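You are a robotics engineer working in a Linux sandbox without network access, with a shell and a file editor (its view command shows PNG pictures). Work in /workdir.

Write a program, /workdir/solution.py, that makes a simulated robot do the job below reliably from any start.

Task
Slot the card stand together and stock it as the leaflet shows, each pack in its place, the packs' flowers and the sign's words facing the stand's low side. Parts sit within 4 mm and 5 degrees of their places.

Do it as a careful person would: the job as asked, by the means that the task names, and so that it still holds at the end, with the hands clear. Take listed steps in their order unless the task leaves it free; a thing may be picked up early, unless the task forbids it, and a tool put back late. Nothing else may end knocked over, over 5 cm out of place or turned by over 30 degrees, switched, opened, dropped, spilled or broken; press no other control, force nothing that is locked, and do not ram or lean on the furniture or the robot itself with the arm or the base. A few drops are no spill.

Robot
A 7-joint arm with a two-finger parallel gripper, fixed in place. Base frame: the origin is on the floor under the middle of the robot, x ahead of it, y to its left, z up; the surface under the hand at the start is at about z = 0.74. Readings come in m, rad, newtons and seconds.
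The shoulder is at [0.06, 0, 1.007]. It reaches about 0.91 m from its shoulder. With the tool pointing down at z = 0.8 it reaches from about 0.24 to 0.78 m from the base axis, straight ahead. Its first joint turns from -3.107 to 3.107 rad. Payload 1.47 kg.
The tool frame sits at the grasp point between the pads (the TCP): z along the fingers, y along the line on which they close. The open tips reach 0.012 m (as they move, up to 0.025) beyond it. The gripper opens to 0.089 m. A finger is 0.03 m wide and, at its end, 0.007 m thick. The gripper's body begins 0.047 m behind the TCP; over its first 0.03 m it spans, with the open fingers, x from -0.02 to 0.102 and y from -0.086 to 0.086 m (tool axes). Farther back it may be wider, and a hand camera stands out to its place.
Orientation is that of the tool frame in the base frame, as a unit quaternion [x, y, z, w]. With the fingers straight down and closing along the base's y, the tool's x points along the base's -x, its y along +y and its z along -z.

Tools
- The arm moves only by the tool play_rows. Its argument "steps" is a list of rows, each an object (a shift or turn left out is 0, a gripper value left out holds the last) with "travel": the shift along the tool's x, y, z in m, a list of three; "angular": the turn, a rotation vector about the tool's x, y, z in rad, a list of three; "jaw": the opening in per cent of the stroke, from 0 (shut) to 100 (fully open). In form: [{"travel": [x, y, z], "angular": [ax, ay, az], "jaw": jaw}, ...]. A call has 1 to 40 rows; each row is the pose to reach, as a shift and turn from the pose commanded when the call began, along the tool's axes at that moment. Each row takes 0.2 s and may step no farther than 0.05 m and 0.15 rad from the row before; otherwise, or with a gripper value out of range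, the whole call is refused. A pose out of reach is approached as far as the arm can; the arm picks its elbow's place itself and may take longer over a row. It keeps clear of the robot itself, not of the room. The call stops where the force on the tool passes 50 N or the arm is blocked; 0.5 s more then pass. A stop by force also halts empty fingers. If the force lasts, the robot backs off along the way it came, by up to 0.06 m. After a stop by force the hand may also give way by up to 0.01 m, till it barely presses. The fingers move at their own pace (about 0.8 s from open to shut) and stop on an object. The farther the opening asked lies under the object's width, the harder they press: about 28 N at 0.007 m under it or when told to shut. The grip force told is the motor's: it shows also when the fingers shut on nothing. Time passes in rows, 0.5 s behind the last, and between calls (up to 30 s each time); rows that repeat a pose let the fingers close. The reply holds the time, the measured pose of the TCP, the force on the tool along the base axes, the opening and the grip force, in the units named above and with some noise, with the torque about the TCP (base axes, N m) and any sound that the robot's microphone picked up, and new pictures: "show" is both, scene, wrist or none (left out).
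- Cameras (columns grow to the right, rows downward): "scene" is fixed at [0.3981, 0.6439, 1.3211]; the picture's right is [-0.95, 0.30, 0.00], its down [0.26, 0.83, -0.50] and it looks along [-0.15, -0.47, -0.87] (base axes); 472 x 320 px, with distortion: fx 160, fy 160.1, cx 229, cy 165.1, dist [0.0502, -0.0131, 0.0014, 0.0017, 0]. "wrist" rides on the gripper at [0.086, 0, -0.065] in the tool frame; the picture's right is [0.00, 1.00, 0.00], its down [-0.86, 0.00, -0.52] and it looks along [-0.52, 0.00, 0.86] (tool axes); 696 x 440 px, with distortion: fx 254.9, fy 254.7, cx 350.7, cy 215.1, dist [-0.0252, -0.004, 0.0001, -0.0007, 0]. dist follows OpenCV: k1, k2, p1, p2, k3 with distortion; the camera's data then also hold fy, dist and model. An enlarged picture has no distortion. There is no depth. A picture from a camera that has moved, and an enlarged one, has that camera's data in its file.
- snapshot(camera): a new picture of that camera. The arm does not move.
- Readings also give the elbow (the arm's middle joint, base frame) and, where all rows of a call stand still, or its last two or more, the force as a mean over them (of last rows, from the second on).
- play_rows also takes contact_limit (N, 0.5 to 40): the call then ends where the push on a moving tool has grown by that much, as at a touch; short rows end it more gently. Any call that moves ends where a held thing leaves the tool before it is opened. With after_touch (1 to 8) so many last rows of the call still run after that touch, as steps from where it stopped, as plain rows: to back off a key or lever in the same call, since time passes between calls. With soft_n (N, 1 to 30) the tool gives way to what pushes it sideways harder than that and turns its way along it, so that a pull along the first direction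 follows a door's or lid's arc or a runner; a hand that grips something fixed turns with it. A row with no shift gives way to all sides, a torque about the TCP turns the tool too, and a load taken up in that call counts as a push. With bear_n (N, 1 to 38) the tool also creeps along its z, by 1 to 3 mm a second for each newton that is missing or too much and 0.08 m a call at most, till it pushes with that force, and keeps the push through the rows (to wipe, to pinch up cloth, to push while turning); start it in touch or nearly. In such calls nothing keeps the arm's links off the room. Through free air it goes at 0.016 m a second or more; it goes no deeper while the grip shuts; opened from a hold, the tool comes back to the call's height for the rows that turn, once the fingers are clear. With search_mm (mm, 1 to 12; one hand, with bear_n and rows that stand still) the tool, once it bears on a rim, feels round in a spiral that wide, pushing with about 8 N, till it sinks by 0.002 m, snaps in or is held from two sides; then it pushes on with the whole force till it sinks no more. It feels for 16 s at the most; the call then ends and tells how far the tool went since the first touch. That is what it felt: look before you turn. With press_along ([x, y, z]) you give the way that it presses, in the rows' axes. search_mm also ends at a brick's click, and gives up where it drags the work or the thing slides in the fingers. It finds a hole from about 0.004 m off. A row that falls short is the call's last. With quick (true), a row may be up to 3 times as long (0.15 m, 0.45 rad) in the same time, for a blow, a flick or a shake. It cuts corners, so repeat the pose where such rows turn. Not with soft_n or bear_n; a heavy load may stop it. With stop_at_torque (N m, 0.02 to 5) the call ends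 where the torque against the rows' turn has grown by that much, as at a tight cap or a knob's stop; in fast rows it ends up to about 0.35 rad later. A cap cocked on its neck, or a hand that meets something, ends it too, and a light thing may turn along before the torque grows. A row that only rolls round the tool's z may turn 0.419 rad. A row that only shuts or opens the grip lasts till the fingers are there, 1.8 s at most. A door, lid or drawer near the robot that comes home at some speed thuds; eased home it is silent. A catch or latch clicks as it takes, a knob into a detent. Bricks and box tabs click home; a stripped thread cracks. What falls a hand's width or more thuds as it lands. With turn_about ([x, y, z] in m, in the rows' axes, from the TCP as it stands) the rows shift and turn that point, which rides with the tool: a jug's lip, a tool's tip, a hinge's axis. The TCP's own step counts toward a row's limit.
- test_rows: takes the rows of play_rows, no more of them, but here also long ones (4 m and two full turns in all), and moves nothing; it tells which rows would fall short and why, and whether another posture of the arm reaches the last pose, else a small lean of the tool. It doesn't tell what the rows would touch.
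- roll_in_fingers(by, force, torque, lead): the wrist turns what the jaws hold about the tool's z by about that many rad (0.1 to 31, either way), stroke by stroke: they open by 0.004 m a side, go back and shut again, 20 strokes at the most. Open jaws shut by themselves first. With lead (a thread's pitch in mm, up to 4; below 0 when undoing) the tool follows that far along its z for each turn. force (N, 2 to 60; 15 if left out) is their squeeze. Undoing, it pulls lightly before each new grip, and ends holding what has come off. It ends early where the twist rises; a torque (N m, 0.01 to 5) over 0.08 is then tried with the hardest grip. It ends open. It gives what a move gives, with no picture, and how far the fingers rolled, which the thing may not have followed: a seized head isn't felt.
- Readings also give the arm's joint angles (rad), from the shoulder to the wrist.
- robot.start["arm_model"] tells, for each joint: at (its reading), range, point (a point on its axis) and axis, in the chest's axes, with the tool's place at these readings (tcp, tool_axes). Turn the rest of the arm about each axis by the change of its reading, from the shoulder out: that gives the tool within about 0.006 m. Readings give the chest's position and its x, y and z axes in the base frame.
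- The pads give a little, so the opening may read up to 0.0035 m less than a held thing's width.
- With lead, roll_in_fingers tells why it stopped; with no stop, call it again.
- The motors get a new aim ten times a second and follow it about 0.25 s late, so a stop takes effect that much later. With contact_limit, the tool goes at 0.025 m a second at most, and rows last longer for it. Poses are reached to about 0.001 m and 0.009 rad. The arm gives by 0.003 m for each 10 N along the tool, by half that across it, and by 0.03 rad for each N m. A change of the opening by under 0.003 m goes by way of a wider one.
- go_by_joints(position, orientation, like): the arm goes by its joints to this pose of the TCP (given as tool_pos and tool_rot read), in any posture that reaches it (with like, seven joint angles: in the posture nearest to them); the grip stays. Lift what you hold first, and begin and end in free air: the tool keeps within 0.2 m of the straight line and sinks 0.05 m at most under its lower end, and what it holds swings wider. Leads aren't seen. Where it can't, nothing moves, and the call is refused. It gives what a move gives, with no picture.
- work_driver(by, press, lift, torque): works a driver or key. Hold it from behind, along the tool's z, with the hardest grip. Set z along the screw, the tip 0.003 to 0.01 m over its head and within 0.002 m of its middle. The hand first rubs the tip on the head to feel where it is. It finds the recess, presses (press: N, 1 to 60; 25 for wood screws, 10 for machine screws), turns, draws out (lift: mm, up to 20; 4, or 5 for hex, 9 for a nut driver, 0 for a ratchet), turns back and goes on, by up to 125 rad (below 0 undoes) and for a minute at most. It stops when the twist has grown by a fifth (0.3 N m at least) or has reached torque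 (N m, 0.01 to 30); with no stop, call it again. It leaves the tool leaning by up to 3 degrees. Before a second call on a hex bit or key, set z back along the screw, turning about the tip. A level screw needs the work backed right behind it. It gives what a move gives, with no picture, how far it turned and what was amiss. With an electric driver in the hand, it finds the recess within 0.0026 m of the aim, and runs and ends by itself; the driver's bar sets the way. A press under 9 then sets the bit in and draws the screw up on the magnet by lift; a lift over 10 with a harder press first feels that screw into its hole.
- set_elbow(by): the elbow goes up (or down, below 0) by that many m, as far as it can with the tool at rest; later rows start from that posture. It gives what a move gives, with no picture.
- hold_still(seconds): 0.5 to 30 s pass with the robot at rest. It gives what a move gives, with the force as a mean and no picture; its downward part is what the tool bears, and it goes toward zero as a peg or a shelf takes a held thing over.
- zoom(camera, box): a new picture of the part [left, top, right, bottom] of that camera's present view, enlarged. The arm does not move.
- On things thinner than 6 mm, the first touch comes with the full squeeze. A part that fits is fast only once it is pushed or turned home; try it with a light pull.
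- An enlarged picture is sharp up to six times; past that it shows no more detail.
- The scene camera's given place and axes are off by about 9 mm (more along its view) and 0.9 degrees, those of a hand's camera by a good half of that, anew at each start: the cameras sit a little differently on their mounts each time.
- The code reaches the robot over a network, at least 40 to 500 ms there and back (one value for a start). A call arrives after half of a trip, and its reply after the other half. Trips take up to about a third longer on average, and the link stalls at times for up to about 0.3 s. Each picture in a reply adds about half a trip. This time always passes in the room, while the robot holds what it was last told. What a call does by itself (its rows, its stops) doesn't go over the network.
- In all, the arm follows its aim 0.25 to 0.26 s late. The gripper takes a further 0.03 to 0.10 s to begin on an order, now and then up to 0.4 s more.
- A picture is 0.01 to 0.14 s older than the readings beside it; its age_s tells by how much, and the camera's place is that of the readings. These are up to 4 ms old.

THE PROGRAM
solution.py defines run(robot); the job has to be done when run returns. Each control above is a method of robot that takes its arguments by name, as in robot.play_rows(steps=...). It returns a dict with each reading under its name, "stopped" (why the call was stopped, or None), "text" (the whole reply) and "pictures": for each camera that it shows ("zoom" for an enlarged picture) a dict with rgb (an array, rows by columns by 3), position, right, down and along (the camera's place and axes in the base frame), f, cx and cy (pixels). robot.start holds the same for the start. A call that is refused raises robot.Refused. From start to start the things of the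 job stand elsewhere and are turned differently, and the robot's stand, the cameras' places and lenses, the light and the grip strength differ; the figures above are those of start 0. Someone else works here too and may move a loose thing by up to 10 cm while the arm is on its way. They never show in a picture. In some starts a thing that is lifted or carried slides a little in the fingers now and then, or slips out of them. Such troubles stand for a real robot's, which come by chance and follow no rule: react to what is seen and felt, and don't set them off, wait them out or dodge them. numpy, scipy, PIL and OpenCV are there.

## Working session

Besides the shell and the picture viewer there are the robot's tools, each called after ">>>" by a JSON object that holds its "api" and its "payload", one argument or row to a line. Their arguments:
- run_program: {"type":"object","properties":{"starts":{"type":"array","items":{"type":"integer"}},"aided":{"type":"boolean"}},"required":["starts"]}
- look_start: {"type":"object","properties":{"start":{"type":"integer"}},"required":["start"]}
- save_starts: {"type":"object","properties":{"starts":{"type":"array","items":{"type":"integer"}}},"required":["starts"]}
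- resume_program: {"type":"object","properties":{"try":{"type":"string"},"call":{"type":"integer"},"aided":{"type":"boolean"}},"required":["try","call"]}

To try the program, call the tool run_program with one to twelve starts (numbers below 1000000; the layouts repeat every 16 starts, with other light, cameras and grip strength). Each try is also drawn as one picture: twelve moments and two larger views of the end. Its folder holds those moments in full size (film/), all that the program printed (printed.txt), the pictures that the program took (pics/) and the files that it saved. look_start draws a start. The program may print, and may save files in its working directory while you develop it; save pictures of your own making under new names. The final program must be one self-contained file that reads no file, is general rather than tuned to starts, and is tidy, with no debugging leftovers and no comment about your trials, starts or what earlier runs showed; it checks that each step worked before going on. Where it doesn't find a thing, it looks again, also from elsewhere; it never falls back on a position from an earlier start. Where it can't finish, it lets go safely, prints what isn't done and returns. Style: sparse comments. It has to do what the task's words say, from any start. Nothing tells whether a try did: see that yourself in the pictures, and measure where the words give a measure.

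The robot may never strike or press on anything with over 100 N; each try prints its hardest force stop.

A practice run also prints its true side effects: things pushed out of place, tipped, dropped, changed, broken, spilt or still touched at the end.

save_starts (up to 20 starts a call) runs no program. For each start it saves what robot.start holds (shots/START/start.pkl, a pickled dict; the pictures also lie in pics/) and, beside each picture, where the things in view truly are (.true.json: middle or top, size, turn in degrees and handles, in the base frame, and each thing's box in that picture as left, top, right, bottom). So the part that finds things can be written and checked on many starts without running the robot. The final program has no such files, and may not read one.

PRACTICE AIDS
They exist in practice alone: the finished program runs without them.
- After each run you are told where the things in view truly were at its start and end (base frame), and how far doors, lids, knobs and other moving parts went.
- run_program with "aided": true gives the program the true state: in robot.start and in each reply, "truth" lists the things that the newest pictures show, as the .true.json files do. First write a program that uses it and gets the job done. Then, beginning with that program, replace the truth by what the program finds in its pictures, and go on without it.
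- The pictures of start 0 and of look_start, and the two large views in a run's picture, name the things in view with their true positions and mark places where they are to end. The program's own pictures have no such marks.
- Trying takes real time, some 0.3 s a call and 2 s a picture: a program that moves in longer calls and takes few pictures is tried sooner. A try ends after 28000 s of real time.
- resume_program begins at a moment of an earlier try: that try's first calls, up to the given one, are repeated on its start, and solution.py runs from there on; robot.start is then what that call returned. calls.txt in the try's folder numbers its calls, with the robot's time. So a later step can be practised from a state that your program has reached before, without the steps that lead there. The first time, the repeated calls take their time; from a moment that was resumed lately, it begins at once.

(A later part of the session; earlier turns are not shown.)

>>> {"api": "run_program", "payload": {
  "starts": [96,99,100,101,102,103,106,107,108,111]
}}

```text
start 96: the program ran to its end; ended at 882 s after 452 calls; force stops 0; side effects: none; picture: runs/024_start96/film.png
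truly, at the start (base frame, m): stepped side middle [0.571, 0.313, 0.819], turned 45.0 degrees; stepped side middle [0.603, 0.281, 0.819], turned -135.0 degrees; low panel middle [0.226, 0.58, 0.782], turned -45.0 degrees; tall panel middle [0.252, 0.606, 0.797], turned -45.0 degrees; tall panel middle [0.279, 0.632, 0.797], turned -45.0 degrees; tall panel middle [0.305, 0.658, 0.797], turned -45.0 degrees; stand shelf middle [0.189, 0.542, 0.761], turned -44.0 degrees; divider middle [0.429, 0.174, 0.782], turned 45.0 degrees; stand shelf middle [0.156, 0.51, 0.761], turned -47.0 degrees; divider middle [0.46, 0.142, 0.782], turned 45.0 degrees; stand shelf middle [0.124, 0.477, 0.761], turned -44.0 degrees; divider middle [0.492, 0.11, 0.782], turned 45.0 degrees; pink card pack middle [0.721, 0.159, 0.804], turned -45.0 degrees; green card pack middle [0.692, 0.265, 0.804], turned -45.0 degrees; yellow card pack middle [0.682, 0.12, 0.804], turned -45.0 degrees; blue card pack middle [0.759, 0.198, 0.804], turned -45.0 degrees
truly, at the end (base frame, m): stepped side middle [0.357, 0.433, 0.82], turned 45.0 degrees; stepped side middle [0.475, 0.314, 0.82], turned 45.0 degrees; low panel middle [0.388, 0.346, 0.801], turned -45.0 degrees; tall panel middle [0.406, 0.364, 0.816], turned -45.0 degrees; tall panel middle [0.425, 0.383, 0.846], turned -45.0 degrees; tall panel middle [0.443, 0.401, 0.876], turned -45.0 degrees; divider middle [0.434, 0.392, 0.884], turned 45.0 degrees; pink card pack middle [0.369, 0.384, 0.856], turned -45.0 degrees; green card pack middle [0.426, 0.326, 0.856], turned -45.0 degrees; yellow card pack middle [0.387, 0.402, 0.886], turned -45.0 degrees; blue card pack middle [0.446, 0.345, 0.886], turned -45.0 degrees; purple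 card pack middle [0.406, 0.421, 0.916], turned -45.0 degrees; orange card pack middle [0.464, 0.362, 0.916], turned -45.0 degrees; stand sign middle [0.367, 0.325, 0.776], turned -45.0 degrees; card stand work board middle [0.412, 0.369, 0.755], turned -45.0 degrees; card stand leaflet middle [0.673, 0.564, 0.873], turned -47.0 degrees
The stand is built and stocked.
real 1873 cpu 50

start 99: the program ran to its end; ended at 1116 s after 495 calls; force stops 0; side effects: none; picture: runs/024_start99/film.png
truly, at the start (base frame, m): stepped side middle [0.535, 0.349, 0.819], turned 45.0 degrees; stepped side middle [0.568, 0.316, 0.819], turned -135.0 degrees; low panel middle [0.191, 0.615, 0.782], turned -45.0 degrees; tall panel middle [0.217, 0.641, 0.797], turned -45.0 degrees; tall panel middle [0.243, 0.668, 0.797], turned -45.0 degrees; tall panel middle [0.269, 0.694, 0.797], turned -45.0 degrees; stand shelf middle [0.153, 0.578, 0.761], turned -44.0 degrees; divider middle [0.393, 0.209, 0.782], turned 45.0 degrees; stand shelf middle [0.121, 0.545, 0.761], turned -47.0 degrees; divider middle [0.425, 0.177, 0.782], turned 45.0 degrees; stand shelf middle [0.088, 0.513, 0.761], turned -44.0 degrees; divider middle [0.457, 0.146, 0.782], turned 45.0 degrees; pink card pack middle [0.685, 0.194, 0.804], turned -45.0 degrees; green card pack middle [0.657, 0.301, 0.804], turned -45.0 degrees; yellow card pack middle [0.646, 0.156, 0.804], turned -45.0 degrees; blue card pack middle [0.724, 0.233, 0.804], turned -45.0 degrees
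truly, at the end (base frame, m): stepped side middle [0.321, 0.468, 0.82], turned 45.0 degrees; stepped side middle [0.439, 0.349, 0.82], turned 45.0 degrees; low panel middle [0.352, 0.381, 0.801], turned -45.0 degrees; tall panel middle [0.37, 0.4, 0.816], turned -45.0 degrees; tall panel middle [0.39, 0.418, 0.846], turned -45.0 degrees; tall panel middle [0.408, 0.436, 0.876], turned -45.0 degrees; stand shelf middle [0.399, 0.427, 0.859], turned -45.0 degrees; stand shelf middle [0.381, 0.409, 0.829], turned -45.0 degrees; divider middle [0.381, 0.409, 0.854], turned 45.0 degrees; stand shelf middle [0.362, 0.39, 0.799], turned -45.0 degrees; divider middle [0.399, 0.426, 0.885], turned 45.0 degrees; pink card pack middle [0.334, 0.419, 0.856], turned -46.0 degrees; green card pack middle [0.391, 0.361, 0.856], turned -45.0 degrees; yellow card pack middle [0.352, 0.437, 0.886], turned -45.0 degrees; blue card pack middle [0.41, 0.379, 0.886], turned -45.0 degrees; purple card pack middle [0.371, 0.455, 0.916], turned -45.0 degrees
front divider: it has slid in the fingers
The stand is built and stocked.
real 2137 cpu 55

start 100: the program ran to its end; ended at 1471 s after 631 calls; force stops 0; side effects: none; picture: runs/024_start100/film.png
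truly, at the start (base frame, m): stepped side middle [0.606, 0.207, 0.819], turned 45.0 degrees; stepped side middle [0.639, 0.175, 0.819], turned -135.0 degrees; low panel middle [0.262, 0.474, 0.782], turned -45.0 degrees; tall panel middle [0.288, 0.5, 0.797], turned -45.0 degrees; tall panel middle [0.314, 0.526, 0.797], turned -45.0 degrees; tall panel middle [0.34, 0.552, 0.797], turned -45.0 degrees; stand shelf middle [0.224, 0.436, 0.761], turned -44.0 degrees; divider middle [0.464, 0.068, 0.782], turned 45.0 degrees; stand shelf middle [0.192, 0.404, 0.761], turned -47.0 degrees; divider middle [0.496, 0.036, 0.782], turned 45.0 degrees; stand shelf middle [0.159, 0.371, 0.761], turned -44.0 degrees; divider middle [0.528, 0.004, 0.782], turned 45.0 degrees; pink card pack middle [0.756, 0.053, 0.804], turned -45.0 degrees; green card pack middle [0.728, 0.159, 0.804], turned -45.0 degrees; yellow card pack middle [0.717, 0.014, 0.804], turned -45.0 degrees; blue card pack middle [0.795, 0.092, 0.804], turned -45.0 degrees
truly, at the end (base frame, m): stepped side middle [0.388, 0.324, 0.82], turned 45.0 degrees; stepped side middle [0.506, 0.205, 0.82], turned 45.0 degrees; low panel middle [0.419, 0.237, 0.801], turned -45.0 degrees; tall panel middle [0.438, 0.255, 0.816], turned -45.0 degrees; tall panel middle [0.456, 0.274, 0.846], turned -45.0 degrees; tall panel middle [0.474, 0.292, 0.876], turned -45.0 degrees; divider middle [0.466, 0.283, 0.884], turned 45.0 degrees; pink card pack middle [0.4, 0.275, 0.856], turned -45.0 degrees; green card pack middle [0.457, 0.216, 0.856], turned -45.0 degrees; yellow card pack middle [0.418, 0.293, 0.886], turned -45.0 degrees; blue card pack middle [0.476, 0.235, 0.886], turned -45.0 degrees; purple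 card pack middle [0.437, 0.311, 0.916], turned -45.0 degrees; orange card pack middle [0.495, 0.254, 0.916], turned -45.0 degrees; stand sign middle [0.398, 0.216, 0.776], turned -45.0 degrees; card stand work board middle [0.447, 0.263, 0.755], turned -45.0 degrees; card stand leaflet middle [0.705, 0.445, 0.873], turned -51.0 degrees
back divider: it has slid in the fingers
green pack: it has slid in the fingers
yellow pack: it has slid in the fingers
purple pack: it has slid in the fingers
orange pack: it has slid in the fingers
The stand is built and stocked.
real 2617 cpu 71

start 101: the program ran to its end; ended at 1297 s after 618 calls; force stops 0; side effects: none; picture: runs/024_start101/film.png
truly, at the start (base frame, m): stepped side middle [0.571, 0.243, 0.819], turned 45.0 degrees; stepped side middle [0.603, 0.21, 0.819], turned -135.0 degrees; low panel middle [0.226, 0.509, 0.782], turned -45.0 degrees; tall panel middle [0.252, 0.535, 0.797], turned -45.0 degrees; tall panel middle [0.279, 0.561, 0.797], turned -45.0 degrees; tall panel middle [0.305, 0.588, 0.797], turned -45.0 degrees; stand shelf middle [0.189, 0.472, 0.761], turned -44.0 degrees; divider middle [0.429, 0.103, 0.782], turned 45.0 degrees; stand shelf middle [0.156, 0.439, 0.761], turned -47.0 degrees; divider middle [0.46, 0.071, 0.782], turned 45.0 degrees; stand shelf middle [0.124, 0.407, 0.761], turned -44.0 degrees; divider middle [0.492, 0.04, 0.782], turned 45.0 degrees; pink card pack middle [0.721, 0.088, 0.804], turned -45.0 degrees; green card pack middle [0.692, 0.194, 0.804], turned -45.0 degrees; yellow card pack middle [0.682, 0.049, 0.804], turned -45.0 degrees; blue card pack middle [0.759, 0.127, 0.804], turned -45.0 degrees
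truly, at the end (base frame, m): stepped side middle [0.356, 0.362, 0.82], turned 45.0 degrees; stepped side middle [0.475, 0.243, 0.82], turned 45.0 degrees; low panel middle [0.388, 0.274, 0.801], turned -45.0 degrees; tall panel middle [0.406, 0.293, 0.816], turned -45.0 degrees; tall panel middle [0.425, 0.311, 0.846], turned -45.0 degrees; tall panel middle [0.443, 0.33, 0.876], turned -45.0 degrees; stand shelf middle [0.434, 0.321, 0.859], turned -45.0 degrees; divider middle [0.434, 0.32, 0.884], turned 45.0 degrees; pink card pack middle [0.369, 0.312, 0.856], turned -46.0 degrees; green card pack middle [0.427, 0.254, 0.856], turned -45.0 degrees; yellow card pack middle [0.387, 0.33, 0.886], turned -45.0 degrees; blue card pack middle [0.445, 0.273, 0.886], turned -45.0 degrees; purple card pack middle [0.405, 0.35, 0.916], turned -45.0 degrees; orange card pack middle [0.465, 0.291, 0.916], turned -45.0 degrees; stand sign middle [0.367, 0.253, 0.776], turned -45.0 degrees; card stand work board middle [0.412, 0.298, 0.755], turned -45.0 degrees
front tall panel: it does not go in
middle tall panel: it does not go in
middle tall panel: it does not go in
middle tall panel: it does not go in
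The stand is built and stocked.
real 2617 cpu 63

start 102: the program ran to its end; ended at 877 s after 457 calls; force stops 0; side effects: none; picture: runs/024_start102/film.png
truly, at the start (base frame, m): stepped side middle [0.571, 0.384, 0.819], turned 45.0 degrees; stepped side middle [0.603, 0.351, 0.819], turned -135.0 degrees; low panel middle [0.226, 0.651, 0.782], turned -45.0 degrees; tall panel middle [0.252, 0.677, 0.797], turned -45.0 degrees; tall panel middle [0.279, 0.703, 0.797], turned -45.0 degrees; tall panel middle [0.305, 0.729, 0.797], turned -45.0 degrees; stand shelf middle [0.189, 0.613, 0.761], turned -44.0 degrees; divider middle [0.429, 0.245, 0.782], turned 45.0 degrees; stand shelf middle [0.156, 0.581, 0.761], turned -47.0 degrees; divider middle [0.46, 0.213, 0.782], turned 45.0 degrees; stand shelf middle [0.124, 0.548, 0.761], turned -44.0 degrees; divider middle [0.492, 0.181, 0.782], turned 45.0 degrees; pink card pack middle [0.721, 0.23, 0.804], turned -45.0 degrees; green card pack middle [0.692, 0.336, 0.804], turned -45.0 degrees; yellow card pack middle [0.682, 0.191, 0.804], turned -45.0 degrees; blue card pack middle [0.759, 0.269, 0.804], turned -45.0 degrees
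truly, at the end (base frame, m): stepped side middle [0.357, 0.504, 0.82], turned 45.0 degrees; stepped side middle [0.475, 0.385, 0.82], turned 45.0 degrees; low panel middle [0.388, 0.417, 0.801], turned -45.0 degrees; tall panel middle [0.407, 0.435, 0.816], turned -45.0 degrees; tall panel middle [0.425, 0.454, 0.846], turned -45.0 degrees; tall panel middle [0.444, 0.472, 0.876], turned -45.0 degrees; stand shelf middle [0.435, 0.463, 0.859], turned -45.0 degrees; divider middle [0.398, 0.427, 0.824], turned 45.0 degrees; stand shelf middle [0.416, 0.444, 0.829], turned -45.0 degrees; divider middle [0.416, 0.445, 0.854], turned 45.0 degrees; stand shelf middle [0.398, 0.427, 0.799], turned -45.0 degrees; divider middle [0.435, 0.463, 0.884], turned 45.0 degrees; pink card pack middle [0.368, 0.456, 0.856], turned -46.0 degrees; green card pack middle [0.427, 0.397, 0.856], turned -45.0 degrees; yellow card pack middle [0.387, 0.475, 0.886], turned -45.0 degrees; blue card pack middle [0.444, 0.416, 0.886], turned -45.0 degrees
The stand is built and stocked.
real 1796 cpu 48

start 103: the program ran to its end; ended at 1007 s after 457 calls; force stops 0; side effects: none; picture: runs/024_start103/film.png
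truly, at the start (base frame, m): stepped side middle [0.571, 0.243, 0.819], turned 45.0 degrees; stepped side middle [0.603, 0.21, 0.819], turned -135.0 degrees; low panel middle [0.226, 0.509, 0.782], turned -45.0 degrees; tall panel middle [0.252, 0.535, 0.797], turned -45.0 degrees; tall panel middle [0.279, 0.561, 0.797], turned -45.0 degrees; tall panel middle [0.305, 0.588, 0.797], turned -45.0 degrees; stand shelf middle [0.189, 0.472, 0.761], turned -44.0 degrees; divider middle [0.429, 0.103, 0.782], turned 45.0 degrees; stand shelf middle [0.156, 0.439, 0.761], turned -47.0 degrees; divider middle [0.46, 0.071, 0.782], turned 45.0 degrees; stand shelf middle [0.124, 0.407, 0.761], turned -44.0 degrees; divider middle [0.492, 0.04, 0.782], turned 45.0 degrees; pink card pack middle [0.721, 0.088, 0.804], turned -45.0 degrees; green card pack middle [0.692, 0.194, 0.804], turned -45.0 degrees; yellow card pack middle [0.682, 0.049, 0.804], turned -45.0 degrees; blue card pack middle [0.759, 0.127, 0.804], turned -45.0 degrees
truly, at the end (base frame, m): stepped side middle [0.357, 0.363, 0.82], turned 45.0 degrees; stepped side middle [0.474, 0.243, 0.82], turned 45.0 degrees; low panel middle [0.387, 0.276, 0.801], turned -46.0 degrees; tall panel middle [0.406, 0.294, 0.816], turned -46.0 degrees; tall panel middle [0.424, 0.312, 0.846], turned -45.0 degrees; tall panel middle [0.443, 0.33, 0.876], turned -45.0 degrees; divider middle [0.434, 0.321, 0.884], turned 45.0 degrees; pink card pack middle [0.369, 0.313, 0.856], turned -45.0 degrees; green card pack middle [0.426, 0.255, 0.856], turned -45.0 degrees; yellow card pack middle [0.388, 0.333, 0.886], turned -45.0 degrees; blue card pack middle [0.446, 0.273, 0.886], turned -45.0 degrees; purple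 card pack middle [0.405, 0.35, 0.916], turned -45.0 degrees; orange card pack middle [0.463, 0.292, 0.916], turned -45.0 degrees; card stand work board middle [0.412, 0.298, 0.755], turned -45.0 degrees; card stand leaflet middle [0.632, 0.499, 0.873], turned -51.0 degrees; stand foot middle [0.409, 0.297, 0.758], turned -45.0 degrees
The stand is built and stocked.
real 1831 cpu 48

start 106: the program ran to its end; ended at 1128 s after 521 calls; force stops 0; side effects: none; picture: runs/024_start106/film.png
truly, at the start (base frame, m): stepped side middle [0.525, -0.232, 0.819], turned 0.0 degrees; stepped side middle [0.525, -0.278, 0.819], turned -180.0 degrees; low panel middle [0.47, 0.2, 0.782], turned -90.0 degrees; tall panel middle [0.507, 0.2, 0.797], turned -90.0 degrees; tall panel middle [0.544, 0.2, 0.797], turned -90.0 degrees; tall panel middle [0.581, 0.2, 0.797], turned -90.0 degrees; stand shelf middle [0.417, 0.2, 0.761], turned -89.0 degrees; divider middle [0.326, -0.23, 0.782], turned 0.0 degrees; stand shelf middle [0.371, 0.2, 0.761], turned -92.0 degrees; divider middle [0.326, -0.275, 0.782], turned 0.0 degrees; stand shelf middle [0.325, 0.2, 0.761], turned -89.0 degrees; divider middle [0.326, -0.32, 0.782], turned 0.0 degrees; pink card pack middle [0.522, -0.447, 0.804], turned -90.0 degrees; green card pack middle [0.577, -0.352, 0.804], turned -90.0 degrees; yellow card pack middle [0.467, -0.447, 0.804], turned -90.0 degrees; blue card pack middle [0.577, -0.447, 0.804], turned -90.0 degrees
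truly, at the end (base frame, m): stepped side middle [0.457, 0.004, 0.82], turned 0.0 degrees; stepped side middle [0.457, -0.164, 0.82], turned 0.0 degrees; low panel middle [0.418, -0.08, 0.801], turned -90.0 degrees; tall panel middle [0.444, -0.08, 0.816], turned -90.0 degrees; tall panel middle [0.47, -0.08, 0.846], turned -90.0 degrees; tall panel middle [0.496, -0.08, 0.876], turned -90.0 degrees; divider middle [0.431, -0.08, 0.824], turned 0.0 degrees; divider middle [0.458, -0.08, 0.854], turned 0.0 degrees; stand shelf middle [0.431, -0.08, 0.799], turned -90.0 degrees; divider middle [0.483, -0.08, 0.884], turned 0.0 degrees; pink card pack middle [0.432, -0.039, 0.856], turned -90.0 degrees; green card pack middle [0.432, -0.122, 0.856], turned -90.0 degrees; yellow card pack middle [0.459, -0.04, 0.886], turned -90.0 degrees; blue card pack middle [0.459, -0.121, 0.886], turned -90.0 degrees; purple card pack middle [0.485, -0.04, 0.916], turned -90.0 degrees; orange card pack middle [0.482, -0.121, 0.916], turned -90.0 degrees
blue pack: it has slid in the fingers
yellow pack: the hand cannot get hold of it
The stand is built and stocked.
real 2084 cpu 59

start 107: the program ran to its end; ended at 2135 s after 977 calls; force stops 0; side effects: none; picture: runs/024_start107/film.png
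truly, at the start (base frame, m): stepped side middle [0.525, -0.182, 0.819], turned 0.0 degrees; stepped side middle [0.525, -0.228, 0.819], turned -180.0 degrees; low panel middle [0.47, 0.25, 0.782], turned -90.0 degrees; tall panel middle [0.507, 0.25, 0.797], turned -90.0 degrees; tall panel middle [0.544, 0.25, 0.797], turned -90.0 degrees; tall panel middle [0.581, 0.25, 0.797], turned -90.0 degrees; stand shelf middle [0.417, 0.25, 0.761], turned -89.0 degrees; divider middle [0.326, -0.18, 0.782], turned 0.0 degrees; stand shelf middle [0.371, 0.25, 0.761], turned -92.0 degrees; divider middle [0.326, -0.225, 0.782], turned 0.0 degrees; stand shelf middle [0.325, 0.25, 0.761], turned -89.0 degrees; divider middle [0.326, -0.27, 0.782], turned 0.0 degrees; pink card pack middle [0.522, -0.397, 0.804], turned -90.0 degrees; green card pack middle [0.577, -0.302, 0.804], turned -90.0 degrees; yellow card pack middle [0.467, -0.397, 0.804], turned -90.0 degrees; blue card pack middle [0.577, -0.397, 0.804], turned -90.0 degrees
truly, at the end (base frame, m): stepped side middle [0.458, 0.054, 0.82], turned 0.0 degrees; stepped side middle [0.457, -0.114, 0.82], turned 0.0 degrees; low panel middle [0.419, -0.03, 0.801], turned -90.0 degrees; tall panel middle [0.445, -0.03, 0.816], turned -90.0 degrees; tall panel middle [0.47, -0.03, 0.846], turned -90.0 degrees; tall panel middle [0.496, -0.03, 0.876], turned -90.0 degrees; stand shelf middle [0.484, -0.03, 0.859], turned -90.0 degrees; stand shelf middle [0.458, -0.03, 0.829], turned -90.0 degrees; stand shelf middle [0.432, -0.03, 0.799], turned -90.0 degrees; divider middle [0.484, -0.03, 0.884], turned 0.0 degrees; pink card pack middle [0.491, 0.138, 0.801], turned -180.0 degrees; green card pack middle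 [0.431, -0.071, 0.856], turned -90.0 degrees; yellow card pack middle [0.458, 0.01, 0.886], turned -90.0 degrees; blue card pack middle [0.431, 0.011, 0.856], turned -90.0 degrees; purple card pack middle [0.457, -0.072, 0.886], turned -90.0 degrees; orange card pack middle [0.522, -0.302, 0.804], turned -90.0 degrees
left side: it has slid in the fingers
middle divider: it has slid in the fingers
green pack: it has slid in the fingers
purple pack: it has slid in the fingers
purple pack: it has slid in the fingers
purple pack: it slipped out of the fingers
Stopped: the purple pack could not be put in its place.
Not done: purple pack, orange pack, sign.
real 3751 cpu 170

start 108: the program ran to its end; ended at 979 s after 476 calls; force stops 0; side effects: none; picture: runs/024_start108/film.png
truly, at the start (base frame, m): stepped side middle [0.641, 0.172, 0.819], turned 45.0 degrees; stepped side middle [0.674, 0.139, 0.819], turned -135.0 degrees; low panel middle [0.297, 0.438, 0.782], turned -45.0 degrees; tall panel middle [0.323, 0.465, 0.797], turned -45.0 degrees; tall panel middle [0.349, 0.491, 0.797], turned -45.0 degrees; tall panel middle [0.375, 0.517, 0.797], turned -45.0 degrees; stand shelf middle [0.26, 0.401, 0.761], turned -44.0 degrees; divider middle [0.499, 0.033, 0.782], turned 45.0 degrees; stand shelf middle [0.227, 0.368, 0.761], turned -47.0 degrees; divider middle [0.531, 0.001, 0.782], turned 45.0 degrees; stand shelf middle [0.194, 0.336, 0.761], turned -44.0 degrees; divider middle [0.563, -0.031, 0.782], turned 45.0 degrees; pink card pack middle [0.791, 0.018, 0.804], turned -45.0 degrees; green card pack middle [0.763, 0.124, 0.804], turned -45.0 degrees; yellow card pack middle [0.752, -0.021, 0.804], turned -45.0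 degrees; blue card pack middle [0.83, 0.057, 0.804], turned -45.0 degrees
truly, at the end (base frame, m): stepped side middle [0.427, 0.292, 0.82], turned 45.0 degrees; stepped side middle [0.546, 0.173, 0.82], turned 45.0 degrees; low panel middle [0.459, 0.204, 0.801], turned -45.0 degrees; tall panel middle [0.477, 0.223, 0.816], turned -45.0 degrees; tall panel middle [0.495, 0.242, 0.846], turned -45.0 degrees; tall panel middle [0.514, 0.26, 0.876], turned -45.0 degrees; stand shelf middle [0.506, 0.251, 0.859], turned -45.0 degrees; stand shelf middle [0.487, 0.232, 0.829], turned -45.0 degrees; divider middle [0.506, 0.251, 0.884], turned 45.0 degrees; pink card pack middle [0.44, 0.242, 0.856], turned -45.0 degrees; green card pack middle [0.497, 0.184, 0.856], turned -45.0 degrees; yellow card pack middle [0.459, 0.26, 0.886], turned -45.0 degrees; blue card pack middle [0.516, 0.202, 0.886], turned -45.0 degrees; purple card pack middle [0.478, 0.279, 0.916], turned -45.0 degrees; orange card pack middle [0.534, 0.221, 0.916], turned -45.0 degrees; stand sign middle [0.438, 0.183, 0.776], turned -45.0 degrees
The stand is built and stocked.
real 1912 cpu 48

start 111: the program ran to its end; ended at 1339 s after 607 calls; force stops 0; side effects: none; picture: runs/024_start111/film.png
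truly, at the start (base frame, m): stepped side middle [0.535, 0.349, 0.819], turned 45.0 degrees; stepped side middle [0.568, 0.316, 0.819], turned -135.0 degrees; low panel middle [0.191, 0.615, 0.782], turned -45.0 degrees; tall panel middle [0.217, 0.641, 0.797], turned -45.0 degrees; tall panel middle [0.243, 0.668, 0.797], turned -45.0 degrees; tall panel middle [0.269, 0.694, 0.797], turned -45.0 degrees; stand shelf middle [0.153, 0.578, 0.761], turned -44.0 degrees; divider middle [0.393, 0.209, 0.782], turned 45.0 degrees; stand shelf middle [0.121, 0.545, 0.761], turned -47.0 degrees; divider middle [0.425, 0.177, 0.782], turned 45.0 degrees; stand shelf middle [0.088, 0.513, 0.761], turned -44.0 degrees; divider middle [0.457, 0.146, 0.782], turned 45.0 degrees; pink card pack middle [0.685, 0.194, 0.804], turned -45.0 degrees; green card pack middle [0.657, 0.301, 0.804], turned -45.0 degrees; yellow card pack middle [0.646, 0.156, 0.804], turned -45.0 degrees; blue card pack middle [0.724, 0.233, 0.804], turned -45.0 degrees
truly, at the end (base frame, m): stepped side middle [0.321, 0.468, 0.82], turned 45.0 degrees; stepped side middle [0.44, 0.349, 0.82], turned 45.0 degrees; low panel middle [0.353, 0.381, 0.801], turned -45.0 degrees; tall panel middle [0.371, 0.399, 0.816], turned -45.0 degrees; tall panel middle [0.39, 0.418, 0.846], turned -45.0 degrees; tall panel middle [0.409, 0.436, 0.876], turned -45.0 degrees; stand shelf middle [0.399, 0.427, 0.859], turned -45.0 degrees; divider middle [0.362, 0.39, 0.824], turned 45.0 degrees; stand shelf middle [0.381, 0.408, 0.829], turned -45.0 degrees; divider middle [0.381, 0.408, 0.854], turned 44.0 degrees; stand shelf middle [0.362, 0.39, 0.799], turned -45.0 degrees; divider middle [0.4, 0.427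, 0.884], turned 45.0 degrees; pink card pack middle [0.334, 0.42, 0.856], turned -45.0 degrees; green card pack middle [0.393, 0.361, 0.856], turned -45.0 degrees; yellow card pack middle [0.352, 0.438, 0.886], turned -45.0 degrees; blue card pack middle [0.41, 0.38, 0.886], turned -45.0 degrees
right side: it has slid in the fingers
right side: it has slid in the fingers
front tall panel: it has slid in the fingers
front tall panel: it has slid in the fingers
middle tall panel: it has slid in the fingers
The stand is built and stocked.
real 2507 cpu 59
```

```bash
cd /workdir; grep -h hues runs/024_start*/log.txt | grep -v '\[\]' | cut -c1-150; head -48 runs/024_start107/log.txt | cut -c1-170
```

```text
hues [ -61.61   46.18   69.44   32.99   -9.48 -139.29]
hues [  83.19   50.5  -155.78   35.09   -6.8   -73.51]
hues [ -79.53   48.84   31.31  -10.51   82.23 -143.9 ]
hues [ -70.01   48.35   32.8    79.17   -8.6  -149.54]
hues [ -58.31   71.49   34.39   48.56    1.94 -157.85]
hues [-22.07  43.67  54.06   9.93  25.6   33.17]
hues [8.45]
hues [  82.44  -74.37   51.24   35.01  -10.06 -154.35]
hues [ -69.26   50.99   79.49   35.67   -7.48 -154.5 ]
hues [ -80.06   52.82   36.14  -11.98   84.9  -154.92]
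hues [ -70.59   50.9    35.81   -4.75   76.22 -156.22]
foot views [0.94, 0.97, 0.95, 0.96, 0.96]
orient foot [0.972, 0.894]
  board 0.8 [-0.24 -0.1   0.18] [-0.08  0.03 -0.01]
  board 0.96 [ 0.43 -0.01 -0.36] [ 0.    0.   -0.27]
orient pack [1.268, 0.889]
orient pack [1.272, 0.893]
orient pack [0.892, 1.018]
orient pack [0.888, 1.094]
orient pack [1.176, 1.082]
orient pack [1.165, 0.996]
orient sign [1.006, 0.878]
hues [-22.07  43.67  54.06   9.93  25.6   33.17]
lens [-3.64 -4.85  9.28 -3.96 -0.76 -1.78  0.26] [456.18 -28.97 751.43] [0.   0.   0.03] [ 0.11 -0.04  0.01] [0. 0. 0.]
  pack blue 0.89 [  10.06 -272.06    0.54] [ 0.08 -0.17 -0.44]
  pack yellow 0.89 [   9.87 -366.25    0.72] [ 0.38 -0.08  0.18]
  pack green 0.88 [ 120.34 -272.42    0.99] [   0.22   -0.33 -179.7 ]
  pack purple 0.88 [  63.93 -366.69    0.72] [  -0.86    0.24 -179.9 ]
  pack pink 0.87 [ 120.1  -366.19    0.88] [0.39 0.03 0.24]
  pack orange 0.86 [  65.25 -271.66    0.69] [ 0.16 -0.14  0.24]
  tall panel  0.93 [ 50.19 279.78   1.59] [-0.06 -0.09 -0.01]
  tall panel  0.93 [ 87.2  279.79   1.85] [ 0.   -0.14 -0.01]
  tall panel  0.93 [124.17 279.9    1.82] [ 0.02 -0.06  0.02]
  side  0.91 [  68.06 -151.87    1.68] [ 0.04 -0.1   0.04]
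  side  0.88 [  68.16 -197.84    1.63] [   0.28    0.02 -179.97]
  shelf  0.96 [-40.1  279.88   6.1 ] [-0.05  0.23  1.02]
  shelf  0.96 [-86.2  279.92   6.04] [  0.76   0.09 178.02]
  shelf  0.95 [-132.29  279.93    5.93] [-0.07  0.51  1.04]
  low panel  0.91 [ 13.15 279.92   1.59] [-0.01 -0.29  0.02]
  sign  0.86 [ -78.06 -338.91    1.12] [ 0.14  0.12 -0.07]
  divider  0.9 [-130.97 -150.04    1.81] [   0.26    0.03 -179.43]
  divider  0.89 [-131.   -194.83    1.76] [ -0.17  -0.05 179.6 ]
  divider  0.87 [-130.78 -240.03    1.84] [   0.43   -0.15 -179.57]
left side 79.0 call 49
  hold True 6.0 20.0 [ 26.     0.   114.17] [180.   0.   0.] lean 0
  look 0.97 [-0.1  -0.1  -0.09] [ 0.03  0.02 -0.01]
  gap 5.9 6.0 [-0.2, -0.2, -0.6] [ 0.36 -1.14 -1.06] [-0.16 -0.04  0.43]
  watch 7 0.0
!! left side: it has slid in the fingers call 59 pic 20
  foot 0.96 [-0.03  0.04 -0.26] [0.   0.   0.03]
  spot [  3.22 139.92  -1.5 ] [ 0.    0.   -0.03]
  set [ 0.65 -0.34  5.28] [-0.08  0.06  0.27] [-0.4, 1.7, -0.7]
  seen 0.96 [ 5.37 56.06 -3.51] [-0.1  -0.14  0.41]
  seen 0.96 [ 5.22 55.98 -3.76] [-0.04 -0.07  0.4 ]
orient side [0.963, 0.44, 0.338, 0.293]
hues []
  hold True 6.0 20.0 [ 26.     0.   114.17] [180.   0.   0.] lean 0
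  gap 6.2 6.0 [-0.4, 1.1, -0.5] [ 0.15  0.89 -0.78] [-0.32  0.13 -0.18]
  watch 8 1.0
```

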